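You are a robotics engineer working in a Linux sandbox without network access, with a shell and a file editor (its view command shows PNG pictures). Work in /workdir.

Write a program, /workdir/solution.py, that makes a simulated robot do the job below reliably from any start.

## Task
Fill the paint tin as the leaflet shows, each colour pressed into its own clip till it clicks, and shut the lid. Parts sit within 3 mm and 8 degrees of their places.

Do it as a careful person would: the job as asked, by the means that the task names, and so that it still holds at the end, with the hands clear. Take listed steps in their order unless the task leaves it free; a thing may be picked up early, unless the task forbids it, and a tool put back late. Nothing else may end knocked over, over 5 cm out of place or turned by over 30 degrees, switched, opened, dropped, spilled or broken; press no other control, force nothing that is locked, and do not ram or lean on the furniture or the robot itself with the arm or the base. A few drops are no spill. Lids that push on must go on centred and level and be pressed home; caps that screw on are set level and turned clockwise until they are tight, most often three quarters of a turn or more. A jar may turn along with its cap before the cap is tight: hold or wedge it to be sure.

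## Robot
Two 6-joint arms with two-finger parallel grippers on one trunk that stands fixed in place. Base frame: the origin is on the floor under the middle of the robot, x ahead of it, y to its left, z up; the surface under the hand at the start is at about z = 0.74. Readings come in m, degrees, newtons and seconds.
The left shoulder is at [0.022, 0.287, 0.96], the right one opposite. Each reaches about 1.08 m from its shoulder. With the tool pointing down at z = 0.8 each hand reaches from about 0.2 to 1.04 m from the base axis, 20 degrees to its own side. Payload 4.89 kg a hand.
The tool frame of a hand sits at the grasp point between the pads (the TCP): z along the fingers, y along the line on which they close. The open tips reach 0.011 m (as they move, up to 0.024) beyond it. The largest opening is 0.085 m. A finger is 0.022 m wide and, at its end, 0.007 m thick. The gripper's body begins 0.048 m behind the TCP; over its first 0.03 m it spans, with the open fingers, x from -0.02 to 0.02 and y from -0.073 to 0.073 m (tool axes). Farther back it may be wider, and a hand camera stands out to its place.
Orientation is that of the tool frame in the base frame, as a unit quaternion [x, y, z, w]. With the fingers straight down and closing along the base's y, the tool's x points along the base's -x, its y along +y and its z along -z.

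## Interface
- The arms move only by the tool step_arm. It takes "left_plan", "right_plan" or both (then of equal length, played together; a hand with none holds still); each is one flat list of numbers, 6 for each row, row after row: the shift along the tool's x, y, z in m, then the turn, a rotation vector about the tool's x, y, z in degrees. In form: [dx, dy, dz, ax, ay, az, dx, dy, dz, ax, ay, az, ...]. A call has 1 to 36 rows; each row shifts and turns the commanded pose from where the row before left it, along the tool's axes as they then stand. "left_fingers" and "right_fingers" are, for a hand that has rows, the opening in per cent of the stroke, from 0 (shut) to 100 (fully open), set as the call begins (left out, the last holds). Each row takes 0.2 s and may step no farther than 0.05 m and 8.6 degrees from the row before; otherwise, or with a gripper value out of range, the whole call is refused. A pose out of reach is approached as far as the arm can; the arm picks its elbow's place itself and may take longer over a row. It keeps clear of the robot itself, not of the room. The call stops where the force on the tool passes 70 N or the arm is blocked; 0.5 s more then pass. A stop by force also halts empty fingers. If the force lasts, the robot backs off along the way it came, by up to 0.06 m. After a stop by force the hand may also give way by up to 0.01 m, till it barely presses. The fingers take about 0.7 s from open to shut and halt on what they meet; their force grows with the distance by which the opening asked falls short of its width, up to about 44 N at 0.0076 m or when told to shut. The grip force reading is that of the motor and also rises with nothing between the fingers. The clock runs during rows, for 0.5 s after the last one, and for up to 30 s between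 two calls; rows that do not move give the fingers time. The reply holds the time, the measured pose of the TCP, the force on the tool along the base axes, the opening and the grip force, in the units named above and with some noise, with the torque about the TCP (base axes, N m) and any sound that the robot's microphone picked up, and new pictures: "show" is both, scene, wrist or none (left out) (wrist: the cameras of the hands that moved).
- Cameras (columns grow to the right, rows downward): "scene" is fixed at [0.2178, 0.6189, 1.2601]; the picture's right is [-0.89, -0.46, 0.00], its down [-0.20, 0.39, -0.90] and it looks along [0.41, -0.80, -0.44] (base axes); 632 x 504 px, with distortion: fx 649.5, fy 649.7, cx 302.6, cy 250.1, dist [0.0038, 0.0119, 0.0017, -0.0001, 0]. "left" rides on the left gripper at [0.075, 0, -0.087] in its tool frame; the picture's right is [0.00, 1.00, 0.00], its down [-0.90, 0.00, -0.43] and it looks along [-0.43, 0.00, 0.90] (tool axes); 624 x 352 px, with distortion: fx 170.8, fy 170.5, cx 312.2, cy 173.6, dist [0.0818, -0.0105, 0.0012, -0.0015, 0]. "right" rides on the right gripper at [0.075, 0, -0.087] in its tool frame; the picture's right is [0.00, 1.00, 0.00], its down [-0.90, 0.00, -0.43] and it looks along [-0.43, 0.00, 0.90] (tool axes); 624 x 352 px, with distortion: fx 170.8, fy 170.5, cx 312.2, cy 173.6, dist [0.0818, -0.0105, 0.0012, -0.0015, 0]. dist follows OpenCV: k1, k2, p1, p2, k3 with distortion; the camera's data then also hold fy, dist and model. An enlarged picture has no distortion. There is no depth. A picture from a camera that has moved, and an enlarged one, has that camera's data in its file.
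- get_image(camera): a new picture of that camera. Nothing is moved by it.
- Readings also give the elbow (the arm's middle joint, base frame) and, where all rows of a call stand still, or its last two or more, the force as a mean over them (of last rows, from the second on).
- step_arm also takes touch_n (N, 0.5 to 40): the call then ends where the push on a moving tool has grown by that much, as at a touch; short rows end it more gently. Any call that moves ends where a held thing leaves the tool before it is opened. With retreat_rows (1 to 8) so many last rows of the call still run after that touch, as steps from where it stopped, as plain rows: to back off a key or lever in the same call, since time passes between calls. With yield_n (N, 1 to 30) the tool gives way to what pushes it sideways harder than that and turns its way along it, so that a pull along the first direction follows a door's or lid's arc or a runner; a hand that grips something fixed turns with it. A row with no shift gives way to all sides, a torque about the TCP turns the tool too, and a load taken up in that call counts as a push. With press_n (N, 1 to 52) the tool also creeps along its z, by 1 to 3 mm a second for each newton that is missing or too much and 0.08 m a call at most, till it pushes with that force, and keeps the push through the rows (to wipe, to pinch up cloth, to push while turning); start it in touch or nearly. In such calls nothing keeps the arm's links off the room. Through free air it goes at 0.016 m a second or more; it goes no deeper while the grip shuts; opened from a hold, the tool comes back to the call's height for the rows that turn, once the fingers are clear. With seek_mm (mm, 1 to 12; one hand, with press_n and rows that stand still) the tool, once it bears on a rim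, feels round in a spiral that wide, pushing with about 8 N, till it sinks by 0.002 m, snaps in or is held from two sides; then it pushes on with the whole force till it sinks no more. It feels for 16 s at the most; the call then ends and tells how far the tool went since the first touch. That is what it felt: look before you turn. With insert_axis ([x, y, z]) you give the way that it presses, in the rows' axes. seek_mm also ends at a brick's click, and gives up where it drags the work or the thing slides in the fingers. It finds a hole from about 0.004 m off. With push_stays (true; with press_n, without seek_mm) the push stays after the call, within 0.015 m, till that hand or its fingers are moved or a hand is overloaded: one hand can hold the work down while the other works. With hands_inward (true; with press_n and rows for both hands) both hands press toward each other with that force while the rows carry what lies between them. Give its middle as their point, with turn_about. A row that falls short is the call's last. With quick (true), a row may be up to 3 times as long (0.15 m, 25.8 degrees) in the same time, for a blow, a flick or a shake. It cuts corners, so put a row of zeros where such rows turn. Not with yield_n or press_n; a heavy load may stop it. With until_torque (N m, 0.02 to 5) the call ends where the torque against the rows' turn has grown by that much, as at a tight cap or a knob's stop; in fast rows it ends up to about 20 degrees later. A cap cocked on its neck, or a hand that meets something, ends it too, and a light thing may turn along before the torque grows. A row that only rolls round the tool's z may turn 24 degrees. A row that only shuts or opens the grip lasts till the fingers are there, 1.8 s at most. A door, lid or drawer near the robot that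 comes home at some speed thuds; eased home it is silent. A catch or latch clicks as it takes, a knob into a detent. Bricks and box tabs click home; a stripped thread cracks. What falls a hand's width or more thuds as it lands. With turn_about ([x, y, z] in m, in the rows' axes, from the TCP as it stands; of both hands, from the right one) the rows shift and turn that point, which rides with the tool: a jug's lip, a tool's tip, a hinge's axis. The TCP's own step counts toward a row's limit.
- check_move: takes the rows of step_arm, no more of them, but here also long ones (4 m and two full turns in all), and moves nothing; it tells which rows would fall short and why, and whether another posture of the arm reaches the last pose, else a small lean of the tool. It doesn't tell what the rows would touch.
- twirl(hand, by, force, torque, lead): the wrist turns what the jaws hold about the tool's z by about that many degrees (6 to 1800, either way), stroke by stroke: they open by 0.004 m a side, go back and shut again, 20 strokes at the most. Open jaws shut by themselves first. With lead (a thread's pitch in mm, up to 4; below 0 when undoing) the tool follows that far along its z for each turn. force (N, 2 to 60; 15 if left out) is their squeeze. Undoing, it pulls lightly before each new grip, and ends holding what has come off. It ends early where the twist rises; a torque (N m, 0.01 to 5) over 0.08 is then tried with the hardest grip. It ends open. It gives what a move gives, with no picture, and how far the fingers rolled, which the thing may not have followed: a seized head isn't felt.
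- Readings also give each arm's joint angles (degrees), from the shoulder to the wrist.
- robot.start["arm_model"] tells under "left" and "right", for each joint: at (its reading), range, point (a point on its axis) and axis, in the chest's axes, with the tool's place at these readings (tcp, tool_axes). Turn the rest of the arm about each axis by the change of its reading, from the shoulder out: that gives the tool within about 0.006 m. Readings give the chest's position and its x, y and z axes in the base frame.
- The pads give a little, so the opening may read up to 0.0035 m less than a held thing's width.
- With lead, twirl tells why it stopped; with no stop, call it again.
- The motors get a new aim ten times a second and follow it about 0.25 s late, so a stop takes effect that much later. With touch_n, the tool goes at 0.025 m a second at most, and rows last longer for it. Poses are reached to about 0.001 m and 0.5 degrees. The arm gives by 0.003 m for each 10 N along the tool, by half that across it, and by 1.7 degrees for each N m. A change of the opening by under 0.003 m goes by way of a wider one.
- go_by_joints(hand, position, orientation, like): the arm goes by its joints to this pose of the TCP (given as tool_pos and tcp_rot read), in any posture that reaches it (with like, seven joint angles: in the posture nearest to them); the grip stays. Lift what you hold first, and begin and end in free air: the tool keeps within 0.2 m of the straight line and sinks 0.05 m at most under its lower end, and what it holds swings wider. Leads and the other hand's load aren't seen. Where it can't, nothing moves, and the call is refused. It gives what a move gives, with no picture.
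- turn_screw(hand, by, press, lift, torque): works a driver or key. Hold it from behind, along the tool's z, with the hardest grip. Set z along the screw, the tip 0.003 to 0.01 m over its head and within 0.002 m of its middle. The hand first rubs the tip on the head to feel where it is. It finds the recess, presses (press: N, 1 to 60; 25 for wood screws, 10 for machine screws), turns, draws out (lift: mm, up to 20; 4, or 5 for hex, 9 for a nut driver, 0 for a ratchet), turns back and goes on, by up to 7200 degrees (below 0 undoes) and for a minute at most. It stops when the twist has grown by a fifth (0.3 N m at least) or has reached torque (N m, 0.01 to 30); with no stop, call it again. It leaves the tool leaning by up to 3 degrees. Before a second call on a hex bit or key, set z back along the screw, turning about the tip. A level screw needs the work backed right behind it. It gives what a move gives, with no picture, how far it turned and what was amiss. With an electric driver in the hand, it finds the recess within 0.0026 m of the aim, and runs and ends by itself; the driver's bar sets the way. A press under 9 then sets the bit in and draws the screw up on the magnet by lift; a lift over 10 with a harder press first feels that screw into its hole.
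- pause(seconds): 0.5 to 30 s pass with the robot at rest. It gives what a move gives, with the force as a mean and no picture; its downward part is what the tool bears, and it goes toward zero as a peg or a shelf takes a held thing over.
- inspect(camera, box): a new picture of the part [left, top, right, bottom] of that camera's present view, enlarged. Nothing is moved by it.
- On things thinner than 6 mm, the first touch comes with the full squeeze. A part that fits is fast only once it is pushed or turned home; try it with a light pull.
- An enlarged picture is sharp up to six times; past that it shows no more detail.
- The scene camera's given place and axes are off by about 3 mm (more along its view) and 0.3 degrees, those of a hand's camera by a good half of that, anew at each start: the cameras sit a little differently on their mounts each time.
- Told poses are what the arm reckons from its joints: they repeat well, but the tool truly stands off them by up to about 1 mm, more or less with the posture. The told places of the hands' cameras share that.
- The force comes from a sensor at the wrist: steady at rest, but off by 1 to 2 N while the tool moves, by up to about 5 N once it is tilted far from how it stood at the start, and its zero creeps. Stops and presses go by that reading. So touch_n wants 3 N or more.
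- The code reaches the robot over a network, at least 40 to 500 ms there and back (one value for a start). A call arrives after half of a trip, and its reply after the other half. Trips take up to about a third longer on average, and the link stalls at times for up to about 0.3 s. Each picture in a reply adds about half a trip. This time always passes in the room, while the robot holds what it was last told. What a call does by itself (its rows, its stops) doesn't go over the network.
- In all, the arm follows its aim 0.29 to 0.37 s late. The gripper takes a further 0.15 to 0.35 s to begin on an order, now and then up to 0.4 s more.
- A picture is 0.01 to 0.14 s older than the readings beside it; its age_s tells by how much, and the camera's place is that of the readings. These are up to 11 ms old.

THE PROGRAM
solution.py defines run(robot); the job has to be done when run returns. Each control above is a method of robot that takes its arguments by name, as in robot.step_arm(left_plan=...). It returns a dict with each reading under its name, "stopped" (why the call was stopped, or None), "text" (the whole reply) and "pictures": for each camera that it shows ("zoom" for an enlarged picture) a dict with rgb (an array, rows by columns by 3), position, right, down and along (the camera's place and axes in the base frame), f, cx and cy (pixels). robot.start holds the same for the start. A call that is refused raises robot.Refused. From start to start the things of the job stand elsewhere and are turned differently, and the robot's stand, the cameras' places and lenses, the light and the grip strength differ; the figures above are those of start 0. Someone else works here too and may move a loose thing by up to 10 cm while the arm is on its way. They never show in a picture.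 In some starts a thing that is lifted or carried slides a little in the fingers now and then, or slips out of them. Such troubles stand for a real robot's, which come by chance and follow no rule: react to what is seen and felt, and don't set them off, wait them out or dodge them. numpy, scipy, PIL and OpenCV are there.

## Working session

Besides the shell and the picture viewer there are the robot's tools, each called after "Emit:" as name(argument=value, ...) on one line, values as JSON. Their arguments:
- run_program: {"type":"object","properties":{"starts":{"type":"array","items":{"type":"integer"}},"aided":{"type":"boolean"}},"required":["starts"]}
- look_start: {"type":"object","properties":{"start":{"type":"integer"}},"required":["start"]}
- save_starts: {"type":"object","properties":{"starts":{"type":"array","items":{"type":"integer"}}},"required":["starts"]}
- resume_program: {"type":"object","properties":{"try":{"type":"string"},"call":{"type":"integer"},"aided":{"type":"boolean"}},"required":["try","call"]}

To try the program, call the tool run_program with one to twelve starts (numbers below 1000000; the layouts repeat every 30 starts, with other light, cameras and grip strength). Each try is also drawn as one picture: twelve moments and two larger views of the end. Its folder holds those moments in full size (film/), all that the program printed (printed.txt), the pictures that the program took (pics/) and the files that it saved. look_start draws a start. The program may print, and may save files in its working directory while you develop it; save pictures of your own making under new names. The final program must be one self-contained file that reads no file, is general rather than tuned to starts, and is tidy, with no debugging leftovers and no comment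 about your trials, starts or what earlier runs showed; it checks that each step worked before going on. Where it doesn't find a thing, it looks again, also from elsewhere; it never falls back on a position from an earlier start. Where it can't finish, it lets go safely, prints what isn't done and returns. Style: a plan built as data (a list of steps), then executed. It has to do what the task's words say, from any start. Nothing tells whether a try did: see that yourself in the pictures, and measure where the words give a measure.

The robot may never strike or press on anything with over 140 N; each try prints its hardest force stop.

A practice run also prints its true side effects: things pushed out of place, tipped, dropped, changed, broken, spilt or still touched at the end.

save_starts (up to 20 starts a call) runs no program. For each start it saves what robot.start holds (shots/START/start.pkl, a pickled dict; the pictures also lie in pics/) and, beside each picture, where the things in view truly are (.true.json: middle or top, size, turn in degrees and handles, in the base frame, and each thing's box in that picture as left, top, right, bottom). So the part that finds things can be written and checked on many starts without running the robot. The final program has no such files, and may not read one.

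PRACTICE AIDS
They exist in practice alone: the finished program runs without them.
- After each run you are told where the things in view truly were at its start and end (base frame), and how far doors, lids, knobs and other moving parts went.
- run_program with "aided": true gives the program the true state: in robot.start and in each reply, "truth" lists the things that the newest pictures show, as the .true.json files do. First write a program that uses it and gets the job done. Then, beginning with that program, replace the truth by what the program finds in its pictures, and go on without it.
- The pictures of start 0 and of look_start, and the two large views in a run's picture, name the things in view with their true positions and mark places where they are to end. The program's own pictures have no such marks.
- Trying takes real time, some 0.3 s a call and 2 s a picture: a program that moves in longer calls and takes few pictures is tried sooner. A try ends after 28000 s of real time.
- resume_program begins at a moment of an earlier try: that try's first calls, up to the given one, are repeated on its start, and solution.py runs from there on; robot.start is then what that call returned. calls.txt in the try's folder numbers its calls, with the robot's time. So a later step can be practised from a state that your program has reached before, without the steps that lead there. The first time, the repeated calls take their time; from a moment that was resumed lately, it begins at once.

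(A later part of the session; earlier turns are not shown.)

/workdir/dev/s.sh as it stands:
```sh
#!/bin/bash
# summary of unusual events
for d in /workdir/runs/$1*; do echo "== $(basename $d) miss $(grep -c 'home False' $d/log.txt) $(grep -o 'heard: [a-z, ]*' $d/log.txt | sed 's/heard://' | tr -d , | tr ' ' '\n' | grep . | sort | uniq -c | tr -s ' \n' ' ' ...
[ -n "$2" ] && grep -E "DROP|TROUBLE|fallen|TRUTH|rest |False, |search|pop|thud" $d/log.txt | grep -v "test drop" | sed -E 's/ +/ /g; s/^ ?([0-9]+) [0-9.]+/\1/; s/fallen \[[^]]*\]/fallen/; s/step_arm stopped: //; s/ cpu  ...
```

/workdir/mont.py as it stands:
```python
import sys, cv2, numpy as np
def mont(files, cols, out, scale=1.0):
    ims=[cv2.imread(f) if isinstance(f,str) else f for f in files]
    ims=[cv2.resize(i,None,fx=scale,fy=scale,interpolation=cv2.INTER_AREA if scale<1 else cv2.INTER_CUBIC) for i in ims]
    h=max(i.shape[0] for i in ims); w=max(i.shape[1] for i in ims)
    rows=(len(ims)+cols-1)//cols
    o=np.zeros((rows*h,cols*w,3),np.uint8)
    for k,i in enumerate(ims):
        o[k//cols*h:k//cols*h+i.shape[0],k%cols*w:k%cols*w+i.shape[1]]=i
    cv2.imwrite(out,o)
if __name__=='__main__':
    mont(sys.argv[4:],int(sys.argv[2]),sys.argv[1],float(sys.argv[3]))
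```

Emit:
run_program(starts=[153,159,162,163,164,165,166,167,172,173,174,177])

```text
start 153: the program ran to its end; ended at 742 s after 401 calls; force stops 0; side effects: none; picture: runs/030_start153/film.png
truly, at the start (base frame, m): paint tin middle [0.663, -0.186, 0.747], turned 89.0 degrees; travel brush middle [0.559, -0.126, 0.754], turned -89.0 degrees; dabbing pad middle [0.624, -0.028, 0.747], turned 164.0 degrees; water dipper middle [0.812, -0.378, 0.747], turned -115.0 degrees; watercolour block middle [0.481, -0.273, 0.746], turned 84.0 degrees; watercolour block middle [0.684, 0.119, 0.746], turned -43.0 degrees; watercolour block middle [0.804, -0.248, 0.746], turned -85.0 degrees; watercolour block middle [0.488, 0.112, 0.746], turned 135.0 degrees; watercolour block middle [0.803, 0.111, 0.746], turned 143.0 degrees; watercolour block middle [0.625, -0.317, 0.746], turned 106.0 degrees; watercolour block middle [0.646, 0.187, 0.746], turned -27.0 degrees; watercolour block middle [0.564, -0.281, 0.746], turned 54.0 degrees; watercolour block middle [0.55, -0.02, 0.746], turned 5.0 degrees; watercolour block middle [0.43, -0.269, 0.746], turned -92.0 degrees; watercolour block middle [0.602, 0.051, 0.746], turned 24.0 degrees; watercolour block middle [0.805, -0.062, 0.746], turned -129.0 degrees
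truly, at the end (base frame, m): paint tin middle [0.661, -0.184, 0.747], turned 88.0 degrees; travel brush middle [0.66, -0.197, 0.752], turned 89.0 degrees; dabbing pad middle [0.633, -0.112, 0.752], turned -91.0 degrees; water dipper middle [0.693, -0.114, 0.753], turned -25.0 degrees; watercolour block middle [0.625, -0.257, 0.752], turned 88.0 degrees; watercolour block middle [0.626, -0.234, 0.752], turned -92.0 degrees; watercolour block middle [0.627, -0.212, 0.752], turned -92.0 degrees; watercolour block middle [0.627, -0.19, 0.752], turned -92.0 degrees; watercolour block middle [0.628, -0.167, 0.752], turned 88.0 degrees; watercolour block middle [0.629, -0.145, 0.752], turned -92.0 degrees; watercolour block middle [0.691, -0.259, 0.752], turned -92.0 degrees; watercolour block middle [0.692, -0.237, 0.752], turned -92.0 degrees; watercolour block middle [0.693, -0.214, 0.752], turned -92.0 degrees; watercolour block middle [0.693, -0.192, 0.752], turned -92.0 degrees; watercolour block middle [0.694, -0.169, 0.752], turned 88.0 degrees; watercolour block middle [0.695, -0.147, 0.752], turned -92.0 degrees
The tin is filled and shut.

start 159: the program ran to its end; ended at 849 s after 447 calls; force stops 0; side effects: none; picture: runs/030_start159/film.png
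truly, at the start (base frame, m): paint tin middle [0.753, -0.155, 0.747], turned 159.0 degrees; travel brush middle [0.576, -0.075, 0.754], turned -118.0 degrees; dabbing pad middle [0.801, 0.095, 0.747], turned -99.0 degrees; water dipper middle [0.472, -0.007, 0.747], turned 124.0 degrees; watercolour block middle [0.6, -0.307, 0.746], turned 67.0 degrees; watercolour block middle [0.61, 0.056, 0.746], turned 100.0 degrees; watercolour block middle [0.694, -0.353, 0.746], turned -21.0 degrees; watercolour block middle [0.7, 0.015, 0.746], turned 27.0 degrees; watercolour block middle [0.707, 0.152, 0.746], turned -176.0 degrees; watercolour block middle [0.709, -0.464, 0.746], turned -17.0 degrees; watercolour block middle [0.66, 0.08, 0.746], turned -100.0 degrees; watercolour block middle [0.775, -0.345, 0.746], turned -74.0 degrees; watercolour block middle [0.772, 0.199, 0.746], turned 105.0 degrees; watercolour block middle [0.729, -0.276, 0.746], turned -174.0 degrees; watercolour block middle [0.562, 0.108, 0.746], turned -163.0 degrees; watercolour block middle [0.585, -0.181, 0.746], turned 145.0 degrees
truly, at the end (base frame, m): paint tin middle [0.749, -0.156, 0.747], turned 159.0 degrees; travel brush middle [0.762, -0.161, 0.752], turned 159.0 degrees; dabbing pad middle [0.671, -0.157, 0.752], turned -21.0 degrees; water dipper middle [0.692, -0.102, 0.753], turned -122.0 degrees; watercolour block middle [0.806, -0.213, 0.752], turned -21.0 degrees; watercolour block middle [0.785, -0.205, 0.752], turned -21.0 degrees; watercolour block middle [0.764, -0.197, 0.752], turned -21.0 degrees; watercolour block middle [0.743, -0.189, 0.752], turned -21.0 degrees; watercolour block middle [0.722, -0.181, 0.752], turned 159.0 degrees; watercolour block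 middle [0.701, -0.173, 0.752], turned 159.0 degrees; watercolour block middle [0.829, -0.151, 0.752], turned 159.0 degrees; watercolour block middle [0.788, -0.135, 0.752], turned 159.0 degrees; watercolour block middle [0.746, -0.119, 0.752], turned 159.0 degrees; watercolour block middle [0.725, -0.111, 0.752], turned -21.0 degrees
green: stopped in row 19 (right hand): the held thing left the tool; trying again
The tin is filled and shut.

start 162: the program ran to its end; ended at 506 s after 174 calls; force stops 0; side effects: none; picture: runs/030_start162/film.png
truly, at the start (base frame, m): paint tin middle [0.726, -0.098, 0.747], turned -98.0 degrees; travel brush middle [0.607, -0.128, 0.754], turned -83.0 degrees; dabbing pad middle [0.83, 0.148, 0.747], turned -99.0 degrees; water dipper middle [0.518, -0.177, 0.747], turned 150.0 degrees; watercolour block middle [0.681, -0.371, 0.746], turned 133.0 degrees; watercolour block middle [0.763, 0.062, 0.746], turned -83.0 degrees; watercolour block middle [0.531, -0.281, 0.746], turned 170.0 degrees; watercolour block middle [0.704, 0.219, 0.746], turned -5.0 degrees; watercolour block middle [0.638, -0.27, 0.746], turned -138.0 degrees; watercolour block middle [0.519, -0.12, 0.746], turned -160.0 degrees; watercolour block middle [0.695, 0.056, 0.746], turned 2.0 degrees; watercolour block middle [0.663, -0.325, 0.746], turned -78.0 degrees; watercolour block middle [0.562, 0.037, 0.746], turned 120.0 degrees; watercolour block middle [0.756, -0.266, 0.746], turned -172.0 degrees; watercolour block middle [0.824, 0.067, 0.746], turned -12.0 degrees; watercolour block middle [0.689, -0.242, 0.746], turned -156.0 degrees
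truly, at the end (base frame, m): paint tin middle [0.726, -0.098, 0.747], turned -98.0 degrees; travel brush middle [0.607, -0.128, 0.754], turned -83.0 degrees; dabbing pad middle [0.83, 0.148, 0.747], turned -99.0 degrees; water dipper middle [0.518, -0.177, 0.747], turned 150.0 degrees; watercolour block middle [0.769, -0.03, 0.752], turned -98.0 degrees; watercolour block middle [0.766, -0.052, 0.752], turned -98.0 degrees; watercolour block middle [0.724, 0.059, 0.746], turned 49.0 degrees; watercolour block middle [0.704, 0.219, 0.746], turned -5.0 degrees; watercolour block middle [0.638, -0.27, 0.746], turned -138.0 degrees; watercolour block middle [0.519, -0.12, 0.746], turned -160.0 degrees; watercolour block middle [0.694, 0.057, 0.746], turned 3.0 degrees; watercolour block middle [0.663, -0.325, 0.746], turned -78.0 degrees; watercolour block middle [0.562, 0.037, 0.746], turned 120.0 degrees; watercolour block middle [0.756, -0.266, 0.746], turned -172.0 degrees; watercolour block middle [0.824, 0.067, 0.746], turned -12.0 degrees; watercolour block middle [0.689, -0.242, 0.746], turned -156.0 degrees
red: stopped in row 1 (right hand): the held thing left the tool; trying again
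Stopped: the red was not found again. Not done: press the red block into its clip; press the pink block into its clip; press the purple block into its clip; press the blue block into its clip; press the teal block into its clip; press the green block into its clip; press the tan block into its clip; press the brown block into its clip; press the grey block into its clip; press the black block into its clip; put the dipper in its place; put the pad in its place; put the brush in its place; look the tray over; shut the lid.

start 163: the program ran to its end; ended at 1114 s after 470 calls; force stops 0; side effects: none; picture: runs/030_start163/film.png
truly, at the start (base frame, m): paint tin middle [0.694, -0.134, 0.747], turned -82.0 degrees; travel brush middle [0.578, -0.117, 0.754], turned -100.0 degrees; dabbing pad middle [0.552, 0.091, 0.747], turned -50.0 degrees; water dipper middle [0.542, -0.281, 0.747], turned 57.0 degrees; watercolour block middle [0.461, -0.038, 0.746], turned -29.0 degrees; watercolour block middle [0.613, 0.195, 0.746], turned -178.0 degrees; watercolour block middle [0.415, -0.261, 0.746], turned 167.0 degrees; watercolour block middle [0.573, -0.022, 0.746], turned -80.0 degrees; watercolour block middle [0.652, -0.306, 0.746], turned -111.0 degrees; watercolour block middle [0.572, -0.345, 0.746], turned -79.0 degrees; watercolour block middle [0.634, 0.027, 0.746], turned 72.0 degrees; watercolour block middle [0.492, -0.194, 0.746], turned -7.0 degrees; watercolour block middle [0.405, 0.033, 0.746], turned -154.0 degrees; watercolour block middle [0.819, -0.274, 0.746], turned 78.0 degrees; watercolour block middle [0.449, -0.084, 0.746], turned -86.0 degrees; watercolour block middle [0.8, -0.318, 0.746], turned -118.0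 degrees
truly, at the end (base frame, m): paint tin middle [0.694, -0.134, 0.747], turned -82.0 degrees; travel brush middle [0.578, -0.117, 0.754], turned -100.0 degrees; dabbing pad middle [0.552, 0.091, 0.747], turned -50.0 degrees; water dipper middle [0.542, -0.281, 0.747], turned 57.0 degrees; watercolour block middle [0.716, -0.056, 0.752], turned 98.0 degrees; watercolour block middle [0.749, -0.274, 0.746], turned -90.0 degrees; watercolour block middle [0.415, -0.261, 0.746], turned 167.0 degrees; watercolour block middle [0.573, -0.022, 0.746], turned -80.0 degrees; watercolour block middle [0.652, -0.306, 0.746], turned -111.0 degrees; watercolour block middle [0.572, -0.345, 0.746], turned -79.0 degrees; watercolour block middle [0.583, 0.021, 0.746], turned 70.0 degrees; watercolour block middle [0.492, -0.194, 0.746], turned -7.0 degrees; watercolour block middle [0.405, 0.033, 0.746], turned -154.0 degrees; watercolour block middle [0.819, -0.274, 0.746], turned 78.0 degrees; watercolour block middle [0.449, -0.084, 0.746], turned -86.0 degrees; watercolour block middle [0.8, -0.318, 0.746], turned -118.0 degrees
orange: the tray cannot be made out; trying again
orange: the tray cannot be made out; trying again
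orange: the tray cannot be made out; trying again
orange: the tray cannot be made out; trying again
orange: the tray cannot be made out; trying again
orange: the tray cannot be made out; trying again
orange: the tray cannot be made out; trying again
orange: the tray cannot be made out; trying again
orange: the tray cannot be made out; trying again
orange: the tray cannot be made out; trying again
orange: the tray cannot be made out; trying again
orange: the tray cannot be made out; trying again
orange: the tray cannot be made out; trying again
orange: the tray cannot be made out; trying again
Stopped: the orange could not be seated. Not done: press the orange block into its clip; press the red block into its clip; press the pink block into its clip; press the purple block into its clip; press the blue block into its clip; press the teal block into its clip; press the green block into its clip; press the tan block into its clip; press the brown block into its clip; press the grey block into its clip; press the black block into its clip; put the dipper in its place; put the pad in its place; put the brush in its place; look the tray over; shut the lid.

start 164: the program ran to its end; ended at 970 s after 480 calls; force stops 0; side effects: none; picture: runs/030_start164/film.png
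truly, at the start (base frame, m): paint tin middle [0.868, -0.094, 0.747], turned -76.0 degrees; travel brush middle [0.722, -0.139, 0.754], turned -72.0 degrees; dabbing pad middle [0.588, -0.162, 0.747], turned -136.0 degrees; water dipper middle [0.794, -0.322, 0.747], turned 70.0 degrees; watercolour block middle [0.911, -0.248, 0.746], turned 39.0 degrees; watercolour block middle [0.824, 0.117, 0.746], turned 95.0 degrees; watercolour block middle [0.704, -0.416, 0.746], turned 69.0 degrees; watercolour block middle [0.574, 0.001, 0.746], turned -121.0 degrees; watercolour block middle [0.701, 0.111, 0.746], turned 157.0 degrees; watercolour block middle [0.654, -0.321, 0.746], turned -179.0 degrees; watercolour block middle [0.826, 0.061, 0.746], turned -133.0 degrees; watercolour block middle [0.854, -0.328, 0.746], turned 171.0 degrees; watercolour block middle [0.648, -0.025, 0.746], turned 75.0 degrees; watercolour block middle [0.743, -0.341, 0.746], turned 133.0 degrees; watercolour block middle [0.651, -0.094, 0.746], turned 83.0 degrees; watercolour block middle [0.657, 0.061, 0.746], turned -20.0 degrees
truly, at the end (base frame, m): paint tin middle [0.871, -0.094, 0.747], turned -76.0 degrees; travel brush middle [0.868, -0.08, 0.752], turned -76.0 degrees; dabbing pad middle [0.917, -0.156, 0.752], turned 104.0 degrees; water dipper middle [0.86, -0.171, 0.753], turned -5.0 degrees; watercolour block middle [0.885, -0.015, 0.752], turned 104.0 degrees; watercolour block middle [0.891, -0.036, 0.752], turned 104.0 degrees; watercolour block middle [0.896, -0.058, 0.752], turned 104.0 degrees; watercolour block middle [0.901, -0.08, 0.752], turned 104.0 degrees; watercolour block middle [0.907, -0.101, 0.752], turned 104.0 degrees; watercolour block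 middle [0.912, -0.123, 0.752], turned 104.0 degrees; watercolour block middle [0.821, -0.031, 0.752], turned -76.0 degrees; watercolour block middle [0.827, -0.052, 0.752], turned -76.0 degrees; watercolour block middle [0.832, -0.074, 0.752], turned 104.0 degrees; watercolour block middle [0.837, -0.096, 0.752], turned 104.0 degrees; watercolour block middle [0.843, -0.118, 0.752], turned -76.0 degrees; watercolour block middle [0.848, -0.139, 0.752], turned -76.0 degrees
pink: the fingers did not close on it; trying again
purple: stopped in row 14 (right hand): the held thing left the tool; trying again
The tin is filled and shut.

start 165: the program ran to its end; ended at 706 s after 397 calls; force stops 0; side effects: none; picture: runs/030_start165/film.png
truly, at the start (base frame, m): paint tin middle [0.665, -0.089, 0.747], turned 22.0 degrees; travel brush middle [0.518, -0.001, 0.754], turned -100.0 degrees; dabbing pad middle [0.357, 0.024, 0.747], turned -13.0 degrees; water dipper middle [0.528, -0.297, 0.747], turned 88.0 degrees; watercolour block middle [0.605, 0.079, 0.746], turned -27.0 degrees; watercolour block middle [0.651, 0.183, 0.746], turned -93.0 degrees; watercolour block middle [0.633, -0.455, 0.746], turned -136.0 degrees; watercolour block middle [0.485, 0.132, 0.746], turned -83.0 degrees; watercolour block middle [0.694, 0.048, 0.746], turned -30.0 degrees; watercolour block middle [0.515, -0.095, 0.746], turned 88.0 degrees; watercolour block middle [0.799, 0.162, 0.746], turned -153.0 degrees; watercolour block middle [0.695, -0.249, 0.746], turned -16.0 degrees; watercolour block middle [0.761, -0.282, 0.746], turned 174.0 degrees; watercolour block middle [0.472, -0.33, 0.746], turned 158.0 degrees; watercolour block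 middle [0.684, 0.126, 0.746], turned -112.0 degrees; watercolour block middle [0.709, -0.397, 0.746], turned 102.0 degrees
truly, at the end (base frame, m): paint tin middle [0.663, -0.089, 0.747], turned 21.0 degrees; travel brush middle [0.649, -0.094, 0.752], turned 21.0 degrees; dabbing pad middle [0.719, -0.035, 0.752], turned 20.0 degrees; water dipper middle [0.741, -0.092, 0.753], turned 109.0 degrees; watercolour block middle [0.582, -0.084, 0.752], turned 21.0 degrees; watercolour block middle [0.603, -0.076, 0.752], turned -159.0 degrees; watercolour block middle [0.624, -0.068, 0.752], turned -159.0 degrees; watercolour block middle [0.645, -0.06, 0.752], turned -159.0 degrees; watercolour block middle [0.666, -0.052, 0.752], turned 20.0 degrees; watercolour block middle [0.687, -0.044, 0.752], turned 21.0 degrees; watercolour block middle [0.606, -0.146, 0.752], turned 21.0 degrees; watercolour block middle [0.627, -0.138, 0.752], turned 21.0 degrees; watercolour block middle [0.647, -0.13, 0.752], turned -159.0 degrees; watercolour block middle [0.668, -0.122, 0.752], turned -159.0 degrees; watercolour block middle [0.689, -0.114, 0.752], turned 21.0 degrees; watercolour block middle [0.71, -0.106, 0.752], turned -159.0 degrees
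The tin is filled and shut.

start 166: the program ran to its end; ended at 763 s after 450 calls; force stops 0; side effects: none; picture: runs/030_start166/film.png
truly, at the start (base frame, m): paint tin middle [0.741, -0.244, 0.747], turned -87.0 degrees; travel brush middle [0.617, -0.214, 0.754], turned -93.0 degrees; dabbing pad middle [0.556, -0.267, 0.747], turned -131.0 degrees; water dipper middle [0.655, -0.446, 0.747], turned 66.0 degrees; watercolour block middle [0.672, -0.389, 0.746], turned 96.0 degrees; watercolour block middle [0.888, 0.053, 0.746], turned -127.0 degrees; watercolour block middle [0.605, -0.504, 0.746], turned -51.0 degrees; watercolour block middle [0.74, -0.007, 0.746], turned 175.0 degrees; watercolour block middle [0.549, 0.003, 0.746], turned 47.0 degrees; watercolour block middle [0.796, -0.451, 0.746], turned 143.0 degrees; watercolour block middle [0.541, -0.078, 0.746], turned 99.0 degrees; watercolour block middle [0.635, -0.111, 0.746], turned 158.0 degrees; watercolour block middle [0.737, 0.094, 0.746], turned 79.0 degrees; watercolour block middle [0.716, -0.439, 0.746], turned 97.0 degrees; watercolour block middle [0.591, -0.045, 0.746], turned -178.0 degrees; watercolour block middle [0.748, -0.058, 0.746], turned -47.0 degrees
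truly, at the end (base frame, m): paint tin middle [0.739, -0.242, 0.747], turned -88.0 degrees; travel brush middle [0.739, -0.227, 0.752], turned -87.0 degrees; dabbing pad middle [0.771, -0.313, 0.752], turned 93.0 degrees; water dipper middle [0.711, -0.314, 0.753], turned 8.0 degrees; watercolour block middle [0.768, -0.166, 0.752], turned -87.0 degrees; watercolour block middle [0.769, -0.189, 0.752], turned -88.0 degrees; watercolour block middle [0.77, -0.211, 0.752], turned 93.0 degrees; watercolour block middle [0.771, -0.233, 0.752], turned -87.0 degrees; watercolour block middle [0.772, -0.256, 0.752], turned -87.0 degrees; watercolour block middle [0.773, -0.278, 0.752], turned 92.0 degrees; watercolour block middle [0.703, -0.169, 0.752], turned 92.0 degrees; watercolour block middle [0.703, -0.191, 0.752], turned -87.0 degrees; watercolour block middle [0.704, -0.214, 0.752], turned 92.0 degrees; watercolour block middle [0.705, -0.236, 0.752], turned -88.0 degrees; watercolour block middle [0.706, -0.258, 0.752], turned 92.0 degrees; watercolour block middle [0.707, -0.281, 0.752], turned -87.0 degrees
The tin is filled and shut.

start 167: the program ran to its end; ended at 677 s after 388 calls; force stops 0; side effects: none; picture: runs/030_start167/film.png
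truly, at the start (base frame, m): paint tin middle [0.71, -0.141, 0.747], turned -178.0 degrees; travel brush middle [0.546, -0.241, 0.754], turned -100.0 degrees; dabbing pad middle [0.75, -0.047, 0.747], turned 105.0 degrees; water dipper middle [0.739, -0.435, 0.747], turned 134.0 degrees; watercolour block middle [0.804, -0.374, 0.746], turned -149.0 degrees; watercolour block middle [0.621, 0.013, 0.746], turned -151.0 degrees; watercolour block middle [0.481, -0.2, 0.746], turned -50.0 degrees; watercolour block middle [0.385, -0.081, 0.746], turned -97.0 degrees; watercolour block middle [0.613, 0.103, 0.746], turned -7.0 degrees; watercolour block middle [0.556, -0.138, 0.746], turned -91.0 degrees; watercolour block middle [0.484, 0.005, 0.746], turned 51.0 degrees; watercolour block middle [0.483, -0.058, 0.746], turned 83.0 degrees; watercolour block middle [0.669, 0.056, 0.746], turned 18.0 degrees; watercolour block middle [0.681, -0.331, 0.746], turned 10.0 degrees; watercolour block middle [0.681, 0.006, 0.746], turned -152.0 degrees; watercolour block middle [0.555, -0.464, 0.746], turned 74.0 degrees
truly, at the end (base frame, m): paint tin middle [0.706, -0.142, 0.747], turned -178.0 degrees; travel brush middle [0.72, -0.142, 0.752], turned -177.0 degrees; dabbing pad middle [0.635, -0.175, 0.752], turned 2.0 degrees; water dipper middle [0.633, -0.115, 0.753], turned -44.0 degrees; watercolour block middle [0.781, -0.173, 0.752], turned -178.0 degrees; watercolour block middle [0.759, -0.173, 0.752], turned -178.0 degrees; watercolour block middle [0.736, -0.174, 0.752], turned 2.0 degrees; watercolour block middle [0.714, -0.175, 0.752], turned -178.0 degrees; watercolour block middle [0.692, -0.176, 0.752], turned 2.0 degrees; watercolour block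 middle [0.669, -0.177, 0.752], turned -178.0 degrees; watercolour block middle [0.779, -0.107, 0.752], turned 3.0 degrees; watercolour block middle [0.756, -0.107, 0.752], turned 2.0 degrees; watercolour block middle [0.734, -0.108, 0.752], turned 2.0 degrees; watercolour block middle [0.689, -0.11, 0.752], turned -178.0 degrees; watercolour block middle [0.667, -0.111, 0.752], turned -178.0 degrees
black: the fingers did not close on it; trying again
The tin is filled and shut.

start 172: the program ran to its end; ended at 753 s after 375 calls; force stops 0; side effects: none; picture: runs/030_start172/film.png
truly, at the start (base frame, m): paint tin middle [0.63, -0.089, 0.747], turned -95.0 degrees; travel brush middle [0.52, -0.076, 0.754], turned -74.0 degrees; dabbing pad middle [0.44, -0.015, 0.747], turned -142.0 degrees; water dipper middle [0.702, -0.301, 0.747], turned 117.0 degrees; watercolour block middle [0.532, -0.297, 0.746], turned 98.0 degrees; watercolour block middle [0.502, 0.048, 0.746], turned 44.0 degrees; watercolour block middle [0.594, -0.258, 0.746], turned -38.0 degrees; watercolour block middle [0.623, 0.175, 0.746], turned -95.0 degrees; watercolour block middle [0.474, -0.248, 0.746], turned 157.0 degrees; watercolour block middle [0.423, -0.241, 0.746], turned 20.0 degrees; watercolour block middle [0.69, 0.133, 0.746], turned -71.0 degrees; watercolour block middle [0.525, -0.2, 0.746], turned 149.0 degrees; watercolour block middle [0.652, -0.228, 0.746], turned -20.0 degrees; watercolour block middle [0.571, -0.365, 0.746], turned -30.0 degrees; watercolour block middle [0.594, 0.07, 0.746], turned 1.0 degrees; watercolour block middle [0.357, -0.246, 0.746], turned 118.0 degrees
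truly, at the end (base frame, m): paint tin middle [0.63, -0.09, 0.747], turned -95.0 degrees; travel brush middle [0.632, -0.075, 0.752], turned -95.0 degrees; dabbing pad middle [0.653, -0.163, 0.752], turned 85.0 degrees; water dipper middle [0.593, -0.158, 0.753], turned 21.0 degrees; watercolour block middle [0.67, -0.019, 0.752], turned -95.0 degrees; watercolour block middle [0.668, -0.041, 0.752], turned 85.0 degrees; watercolour block middle [0.666, -0.064, 0.752], turned 85.0 degrees; watercolour block middle [0.664, -0.086, 0.752], turned -95.0 degrees; watercolour block middle [0.662, -0.108, 0.752], turned -96.0 degrees; watercolour block middle [0.66, -0.131, 0.752], turned -95.0 degrees; watercolour block middle [0.604, -0.013, 0.752], turned -95.0 degrees; watercolour block middle [0.602, -0.035, 0.752], turned -95.0 degrees; watercolour block middle [0.6, -0.058, 0.752], turned 85.0 degrees; watercolour block middle [0.598, -0.08, 0.752], turned 84.0 degrees; watercolour block middle [0.596, -0.102, 0.752], turned 85.0 degrees; watercolour block middle [0.594, -0.125, 0.752], turned 84.0 degrees
brown: it is not where it was; trying again
The tin is filled and shut.

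start 173: the program ran to its end; ended at 690 s after 384 calls; force stops 0; side effects: none; picture: runs/030_start173/film.png
truly, at the start (base frame, m): paint tin middle [0.632, -0.127, 0.747], turned -99.0 degrees; travel brush middle [0.512, -0.104, 0.754], turned -93.0 degrees; dabbing pad middle [0.407, 0.011, 0.747], turned -95.0 degrees; water dipper middle [0.506, -0.267, 0.747], turned -67.0 degrees; watercolour block middle [0.419, -0.143, 0.746], turned 179.0 degrees; watercolour block middle [0.375, -0.254, 0.746], turned 142.0 degrees; watercolour block middle [0.579, 0.012, 0.746], turned 107.0 degrees; watercolour block middle [0.491, 0.098, 0.746], turned -61.0 degrees; watercolour block middle [0.586, -0.354, 0.746], turned 91.0 degrees; watercolour block middle [0.62, 0.131, 0.746], turned -145.0 degrees; watercolour block middle [0.485, -0.201, 0.746], turned 83.0 degrees; watercolour block middle [0.679, 0.051, 0.746], turned -90.0 degrees; watercolour block middle [0.688, -0.352, 0.746], turned 50.0 degrees; watercolour block middle [0.743, 0.038, 0.746], turned -24.0 degrees; watercolour block middle [0.694, -0.282, 0.746], turned -45.0 degrees; brush rest middle [0.512, -0.104, 0.747], turned -93.0 degrees
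truly, at the end (base frame, m): paint tin middle [0.631, -0.127, 0.747], turned -99.0 degrees; travel brush middle [0.634, -0.113, 0.752], turned -99.0 degrees; dabbing pad middle [0.649, -0.202, 0.752], turned 81.0 degrees; water dipper middle [0.589, -0.193, 0.753], turned 179.0 degrees; watercolour block middle [0.676, -0.06, 0.752], turned -99.0 degrees; watercolour block middle [0.672, -0.082, 0.752], turned -99.0 degrees; watercolour block middle [0.669, -0.104, 0.752], turned -100.0 degrees; watercolour block middle [0.665, -0.126, 0.752], turned 81.0 degrees; watercolour block middle [0.661, -0.148, 0.752], turned -100.0 degrees; watercolour block middle [0.658, -0.17, 0.752], turned 81.0 degrees; watercolour block middle [0.611, -0.049, 0.752], turned -100.0 degrees; watercolour block middle [0.607, -0.071, 0.752], turned 81.0 degrees; watercolour block middle [0.604, -0.093, 0.752], turned -99.0 degrees; watercolour block middle [0.6, -0.115, 0.752], turned 81.0 degrees; watercolour block middle [0.596, -0.137, 0.752], turned 81.0 degrees; watercolour block middle [0.593, -0.159, 0.752], turned -99.0 degrees
truly, parts that move: paint tin lid turns from 0 (shut) to 112 (open) degrees: 112 at the start, 68.5 to 112 on the way, 112 at the end
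The tin is filled and shut.

start 174: the program ran to its end; ended at 684 s after 382 calls; force stops 0; side effects: none; picture: runs/030_start174/film.png
truly, at the start (base frame, m): paint tin middle [0.617, -0.149, 0.747], turned -88.0 degrees; travel brush middle [0.515, -0.068, 0.754], turned -90.0 degrees; dabbing pad middle [0.438, -0.06, 0.747], turned -140.0 degrees; water dipper middle [0.745, -0.336, 0.747], turned 81.0 degrees; watercolour block middle [0.732, -0.249, 0.746], turned -104.0 degrees; watercolour block middle [0.386, -0.168, 0.746], turned -30.0 degrees; watercolour block middle [0.52, -0.228, 0.746], turned 84.0 degrees; watercolour block middle [0.733, 0.036, 0.746], turned 9.0 degrees; watercolour block middle [0.564, 0.114, 0.746], turned -135.0 degrees; watercolour block middle [0.733, -0.423, 0.746], turned 154.0 degrees; watercolour block middle [0.561, 0.026, 0.746], turned -33.0 degrees; watercolour block middle [0.602, -0.328, 0.746], turned -74.0 degrees; watercolour block middle [0.537, -0.3, 0.746], turned -179.0 degrees; watercolour block middle [0.494, -0.322, 0.746], turned -167.0 degrees; watercolour block middle [0.666, 0.1, 0.746], turned 171.0 degrees; watercolour block middle [0.594, -0.393, 0.746], turned -83.0 degrees
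truly, at the end (base frame, m): paint tin middle [0.62, -0.154, 0.747], turned -88.0 degrees; travel brush middle [0.62, -0.14, 0.752], turned -87.0 degrees; dabbing pad middle [0.653, -0.224, 0.752], turned 92.0 degrees; water dipper middle [0.593, -0.227, 0.753], turned -7.0 degrees; watercolour block middle [0.65, -0.079, 0.752], turned -88.0 degrees; watercolour block middle [0.651, -0.101, 0.752], turned 93.0 degrees; watercolour block middle [0.652, -0.123, 0.752], turned 93.0 degrees; watercolour block middle [0.652, -0.146, 0.752], turned 92.0 degrees; watercolour block middle [0.653, -0.168, 0.752], turned -87.0 degrees; watercolour block middle [0.654, -0.191, 0.752], turned 92.0 degrees; watercolour block middle [0.584, -0.081, 0.752], turned 92.0 degrees; watercolour block middle [0.585, -0.104, 0.752], turned 93.0 degrees; watercolour block middle [0.586, -0.126, 0.752], turned -88.0 degrees; watercolour block middle [0.586, -0.148, 0.752], turned -87.0 degrees; watercolour block middle [0.587, -0.171, 0.752], turned -88.0 degrees; watercolour block middle [0.588, -0.193, 0.752], turned -88.0 degrees
The tin is filled and shut.

start 177: the program ran to its end; ended at 1224 s after 478 calls; force stops 0; side effects: none; picture: runs/030_start177/film.png
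truly, at the start (base frame, m): paint tin middle [0.743, -0.103, 0.747], turned -89.0 degrees; travel brush middle [0.633, -0.187, 0.754], turned -79.0 degrees; dabbing pad middle [0.67, 0.09, 0.747], turned 91.0 degrees; water dipper middle [0.602, 0.031, 0.747], turned 70.0 degrees; watercolour block middle [0.591, -0.379, 0.746], turned 60.0 degrees; watercolour block middle [0.863, 0.005, 0.746], turned -43.0 degrees; watercolour block middle [0.672, -0.328, 0.746], turned 168.0 degrees; watercolour block middle [0.586, 0.192, 0.746], turned 144.0 degrees; watercolour block middle [0.552, -0.087, 0.746], turned -141.0 degrees; watercolour block middle [0.842, -0.249, 0.746], turned -120.0 degrees; watercolour block middle [0.549, 0.101, 0.746], turned -106.0 degrees; watercolour block middle [0.819, -0.41, 0.746], turned -82.0 degrees; watercolour block middle [0.559, -0.209, 0.746], turned -122.0 degrees; watercolour block middle [0.779, -0.326, 0.746], turned -169.0 degrees; watercolour block middle [0.814, 0.105, 0.746], turned 117.0 degrees; brush rest middle [0.632, -0.187, 0.747], turned -79.0 degrees
truly, at the end (base frame, m): paint tin middle [0.743, -0.103, 0.747], turned -89.0 degrees; travel brush middle [0.633, -0.187, 0.754], turned -79.0 degrees; dabbing pad middle [0.67, 0.09, 0.747], turned 91.0 degrees; water dipper middle [0.602, 0.031, 0.747], turned 70.0 degrees; watercolour block middle [0.775, -0.029, 0.752], turned 91.0 degrees; watercolour block middle [0.626, -0.075, 0.746], turned 0.0 degrees; watercolour block middle [0.672, -0.328, 0.746], turned 168.0 degrees; watercolour block middle [0.586, 0.192, 0.746], turned 144.0 degrees; watercolour block middle [0.552, -0.087, 0.746], turned -141.0 degrees; watercolour block middle [0.842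, -0.249, 0.746], turned -120.0 degrees; watercolour block middle [0.549, 0.101, 0.746], turned -106.0 degrees; watercolour block middle [0.819, -0.41, 0.746], turned -82.0 degrees; watercolour block middle [0.559, -0.209, 0.746], turned -122.0 degrees; watercolour block middle [0.779, -0.326, 0.746], turned -169.0 degrees; watercolour block middle [0.814, 0.105, 0.746], turned 117.0 degrees
truly, parts that move: paint tin lid turns from 0 (shut) to 112 (open) degrees: 112 at the start, 67.7 to 112 on the way, 112 at the end
yellow: the tray cannot be made out; trying again
orange: the tray cannot be made out; trying again
orange: the tray cannot be made out; trying again
orange: the tray cannot be made out; trying again
orange: the tray cannot be made out; trying again
orange: the tray cannot be made out; trying again
orange: the tray cannot be made out; trying again
orange: the tray cannot be made out; trying again
orange: the tray cannot be made out; trying again
orange: the tray cannot be made out; trying again
orange: the tray cannot be made out; trying again
orange: the tray cannot be made out; trying again
orange: the tray cannot be made out; trying again
orange: the tray cannot be made out; trying again
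Stopped: the orange could not be seated. Not done: press the orange block into its clip; press the red block into its clip; press the pink block into its clip; press the purple block into its clip; press the blue block into its clip; press the teal block into its clip; press the green block into its clip; press the tan block into its clip; press the brown block into its clip; press the grey block into its clip; press the black block into its clip; put the dipper in its place; put the pad in its place; put the brush in its place; look the tray over; shut the lid.
```

```bash
cd /workdir; dev/s.sh 030; dev/s.sh 030_start162 v; for s in 163 177; do echo == $s; grep -E "check_tin|spot_tin| pick |swing" runs/030_start$s/log.txt | head -16 | sed -E 's/ +/ /g' | cut -c1-130; done; cat dev/mm.py; cat dev/r.py
```

```text
== 030_start153 miss 0  12 snap 1 thud  lid 24.5  ight True [-0.31  0.1  -1.13] eft True [-3.51  1.23 -0.62] 
== 030_start159 miss 1  12 snap  lid 24.6  ight True [-1.37 -0.44  3.74] eft True [-0.61 -0.06 -1.98] 
== 030_start162 miss 0  2 snap 1 thud   ight True [ 0.06 -2.33 -2.59] 
== 030_start163 miss 1  1 snap   ight True [-3.33 -1.13  1.27] 
== 030_start164 miss 0  1 pop 13 snap  lid 24.2  ight True [ 0.76 -0.19 -0.1 ] eft True [-0.56 -1.12  0.71] 
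== 030_start165 miss 0  12 snap  lid 24.0  ight True [-0.41  0.55  0.94] eft True [-0.84  0.83 -1.57] 
== 030_start166 miss 7  2 pop 14 snap  lid 24.9  ight True [ 1.56 -0.61 -2.99] eft True [ 0.95 -0.58 -1.28] 
== 030_start167 miss 0  12 snap  lid 24.4  ight True [ 0.24  2.2  -0.91] 
== 030_start172 miss 0  1 pop 13 snap 1 thud  lid 24.3  ight True [-2.38 -0.75  1.47] 
== 030_start173 miss 0  12 snap 1 thud  lid 24.4  ight True [-1.68  2.33 -2.43] 
== 030_start174 miss 0  12 snap  lid 24.4  ight True [-0.12 -0.8  -1.84] 
== 030_start177 miss 0  1 snap   ight True [-2.82  1.26  3.57] 
== 030_start162 miss 0  2 snap 1 thud   ight True [ 0.06 -2.33 -2.59] 
10 search 400
81 None [heard: thud] [ 700.8 -179.4 1089.6] [0.7, 1.0, -0.6] 0.0177
84 TROUBLE insert stopped in row 1 (right hand): the held thing left the tool
94 fallen score 0.73 [ 689.42 -132.57 749.86] tilt 141
94 search 130 3
108 fallen score 0.64 [ 758.79 -121.09 745.45] tilt 177
116 fallen score 0.71 [704.52 -21.87 749.94] tilt 139
124 fallen score 0.72 [698.36 -42.71 749.57] tilt 148
132 fallen score 0.46 [ 607.48 -109.36 767.77] tilt 88
140 fallen score 0.56 [ 666.61 -323.3 759.09] tilt 52
148 fallen score 0.53 [ 758.78 -264.42 757.56] tilt 56
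148 search 400 12
173 TROUBLE find_again the red was not found again
== 163
 6 10.1 measure spot_tin tin q [0.44 0.62] [ 695.29 -142.96 740. 97.67 0. ] d [-6.52 0.74 0. 0. 0. -1.33]
 6 10.1 measure spot_tin tin q [0.6 0.98] [ 694.12 -134.15 740. -82.34 0. ] d [-2.37 -0.52 0. 0. 0. -1.34]
 33 62.1 pick ('yellow', 'right', 30, 'lean 0', True, 18, None) cpu 21
 43 83.3 measure check_tin tin q [0.56 0.51] [ 694.66 -134.44 740. -82.06 0. ] d [0.37 0.5 0. 0. 0. 0.28]
 46 89.4 measure spot_tin tin q [0.41 0.64] [ 695.08 -142.72 740. 97.67 0. ] d [-6.24 1.58 0. 0. 0. -1.33]
 46 89.4 measure spot_tin tin q [0.62 0.98] [ 693.9 -133.98 740. -82.36 0. ] d [-2.58 -1.38 0. 0. 0. -1.36]
 48 100.0 measure check_tin tin q [0.53 0.47] [ 694.13 -134.38 740. -82.26 0. ] d [0.42 0.17 0. 0. 0. 0.1 ]
 51 106.1 measure spot_tin tin q [0.41 0.64] [ 695.14 -142.98 740. 97.62 0. ] d [-6.88 0.56 0. 0. 0. 1.62]
 51 106.1 measure spot_tin tin q [0.6 0.99] [ 693.96 -134.2 740. -82.39 0. ] d [-1.98 -0.82 0. 0. 0. 1.61]
 53 116.2 measure check_tin tin q [0.62 0.59] [ 694.35 -134.29 740. -82.12 0. ] d [0.15 0.37 0. 0. 0. 0.28]
 61 126.5 measure check_tin tin q [0.57 0.54] [ 694.46 -134.28 740. -82.15 0. ] d [ 0. 0.11 0. 0. 0. -0.04]
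 64 132.5 measure spot_tin tin q [0.45 0.63] [ 695.59 -142.88 740. 97.62 0. ] d [-7.24 -0.66 0. 0. 0. 1.62]
 64 132.5 measure spot_tin tin q [0.68 0.99] [ 694.43 -134.09 740. -82.36 0. ] d [-1.62 0.43 0. 0. 0. 1.64]
 66 142.2 measure check_tin tin q [0.51 0.46] [ 694.75 -134.22 740. -82.08 0. ] d [0.17 0.3 0. 0. 0. 0.28]
 69 148.3 measure spot_tin tin q [0.42 0.69] [ 695.04 -142.74 740. 97.53 0. ] d [-6.87 2.15 0. 0. 0. 1.53]
 69 148.3 measure spot_tin tin q [0.61 0.98] [ 693.86 -133.92 740. -82.37 0. ] d [-2.03 -2.4 0. 0. 0. 1.63]
== 177
 6 9.3 measure spot_tin tin q [0.5 0.65] [ 743.21 -111.88 740. 90.8 0. ] d [-6.31 0.22 0. 0. 0. -2.2 ]
 6 9.3 measure spot_tin tin q [0.84 0.89] [ 743.13 -103.03 740. -89.33 0. ] d [-2.53 0.16 0. 0. 0. -2.33]
 51 125.2 pick ('yellow', 'right', 30, 'lean 0', True, 2, None) cpu 42
 61 146.7 measure check_tin tin q [0.56 0.43] [ 741.82 -104.35 740. -89.34 0. ] d [ 1.3 -1.32 0. 0. 0. -0. ]
 64 152.4 measure spot_tin tin q [0.47 0.72] [ 743.34 -111.48 740. 90.81 0. ] d [-6.31 -0.16 0. 0. 0. -2.19]
 64 152.4 measure spot_tin tin q [0.82 0.96] [ 743.25 -102.7 740. -89.34 0. ] d [-2.47 0.53 0. 0. 0. -2.34]
 66 164.1 measure check_tin tin q [0.67 0.46] [ 741.77 -104.07 740. -89.34 0. ] d [ 1.36 -1.49 0. 0. 0. 0. ]
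 69 169.8 measure spot_tin tin q [0.47 0.68] [ 743.63 -111.51 740. 90.82 0. ] d [-6.74 -1.41 0. 0. 0. 3.82]
 69 169.8 measure spot_tin tin q [0.81 0.93] [ 743.54 -102.71 740. -89.33 0. ] d [-2.05 0.85 0. 0. 0. 3.67]
 71 180.2 measure check_tin tin q [0.75 0.42] [ 741.81 -103.9 740. -89.35 0. ] d [ 1.17 -1.74 0. 0. 0. -0.02]
 74 186.0 measure spot_tin tin q [0.47 0.71] [ 743.33 -111.41 740. 90.79 0. ] d [-6.64 -1.69 0. 0. 0. 0.79]
 74 186.0 measure spot_tin tin q [0.72 0.96] [ 743.29 -102.65 740. -89.33 0. ] d [-2.12 1.64 0. 0. 0. 0.67]
 79 204.5 pick ('yellow', 'right', 30, 'lean 0', True, 2, None) cpu 62
 88 217.5 measure check_tin tin q [0.61 0.4 ] [ 741.88 -104. 740. -89.3 0. ] d [ 1.33 -1.42 0. 0. 0. 0.03]
 91 223.3 measure spot_tin tin q [0.47 0.65] [ 743.61 -111.82 740. 90.79 0. ] d [-6.13 -0.44 0. 0. 0. 0.79]
 91 223.3 measure spot_tin tin q [0.83 0.86] [ 743.53 -102.98 740. -89.34 0. ] d [-2.7 0.36 0. 0. 0. 0.66]
# python mm.py cols scale run:n run:n ...
from r import *
K['?']=TIN
ims=[]
for a in sys.argv[3:]:
    run,ns=a.split(':'); run=run.replace('s','_start'); ms=M(run)
    for n in map(int,ns.split(',')):
        v=V(run,n); c=[m for m in ms if m['n']==n]
        if c:
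            m=max(c,key=lambda m:m['share']); ims.append(draw(v,match_outline(v,m['frame'],K[m['kind']].outline,0.35,m['boxes']),'%s %s %s %.2f'%(run[9:],m['who'],m['kind'],m['share'])))
        else: ims.append(draw(v,None,run[9:]))
mont(ims,int(sys.argv[1]),'/workdir/v/a.png',float(sys.argv[2]))
import sys,pickle,glob; sys.path.insert(0,'/workdir'); sys.path.insert(0,'/workdir/dev')
from final import *
from lay import truth
from mont import mont
np.set_printoptions(precision=2,suppress=True,linewidth=200)
K=dict(block=BLOCK,pad=PAD,dipper=DIPPER,brush=BRUSH,tin=TIN)
def rd(run): return sorted(glob.glob('/workdir/runs/%s'%run)+glob.glob('/workdir/runs/%s_*'%run))[-1]
def V(run,n):
    d=pickle.load(open(rd(run)+'/p%04d.pkl'%n,'rb')); p=dict(d['pic']); p['rgb']=cv2.imdecode(p['rgb'],1)
    v=View(p,d['mount']); v.tool=d['tool']; v.opening=d['opening']; v.n=n; v.mount=d['mount']; v.age=p['age_s']; return v
def M(run):
    out=[]
    with open(rd(run)+'/meas.pkl','rb') as f:
        while True:
            try: out.append(pickle.load(f))
            except EOFError: return out
def P(f): return np.r_[f[:3,3],yaw_of(f),lean_of(f)]
def draw(v,m=None,txt=''):
    im=np.ascontiguousarray(v.rgb[:,:,::-1].astype(np.uint8))
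    if m is not None and len(m.points):
        lim=max(0.7,0.3/v.pixel_size(m.frame[:3,3]))
        for (u,w),e in zip(v.project(apply(m.frame,m.points)),m.errors(m.frame)):
            cv2.circle(im,(int(round(u)),int(round(w))),1,(0,255,0) if abs(e)<lim else (0,0,255),-1)
    im=np.ascontiguousarray(im[::-1,::-1]); cv2.putText(im,'%d %s'%(v.n,txt),(3,14),0,0.5,(0,255,255),1); return im
if __name__=='__main__':
    run=sys.argv[1]; ms=M(run); ims=[]
    for n in map(int,sys.argv[4:]):
        v=V(run,n); c=[m for m in ms if m['n']==n]
        if c:
            m=max(c,key=lambda m:m['share']); ims.append(draw(v,match_outline(v,m['frame'],K[m['kind']].outline,0.35,m['boxes']),'%s %s %.2f'%(m['who'],m['kind'],m['share'])))
        else: ims.append(draw(v))
    mont(ims,int(sys.argv[2]),'/workdir/v/a.png',float(sys.argv[3]))
```

```bash
cd /workdir/dev; python mm.py 2 1.2 030s163:43,66 030s177:61,71; python mm.py 2 1.0 030s163:3 030s177:3 2>&1 | tail -1; ls ../runs/030_start163/p00* ../runs/030_start177/p00* | head -3; cp ../v/a.png ../v/b.png; python mm.py 2 1.2 030s163:43,66 030s177:61,71
```

```text
../runs/030_start163/p0003.pkl
../runs/030_start163/p0005.pkl
../runs/030_start163/p0006.pkl
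```

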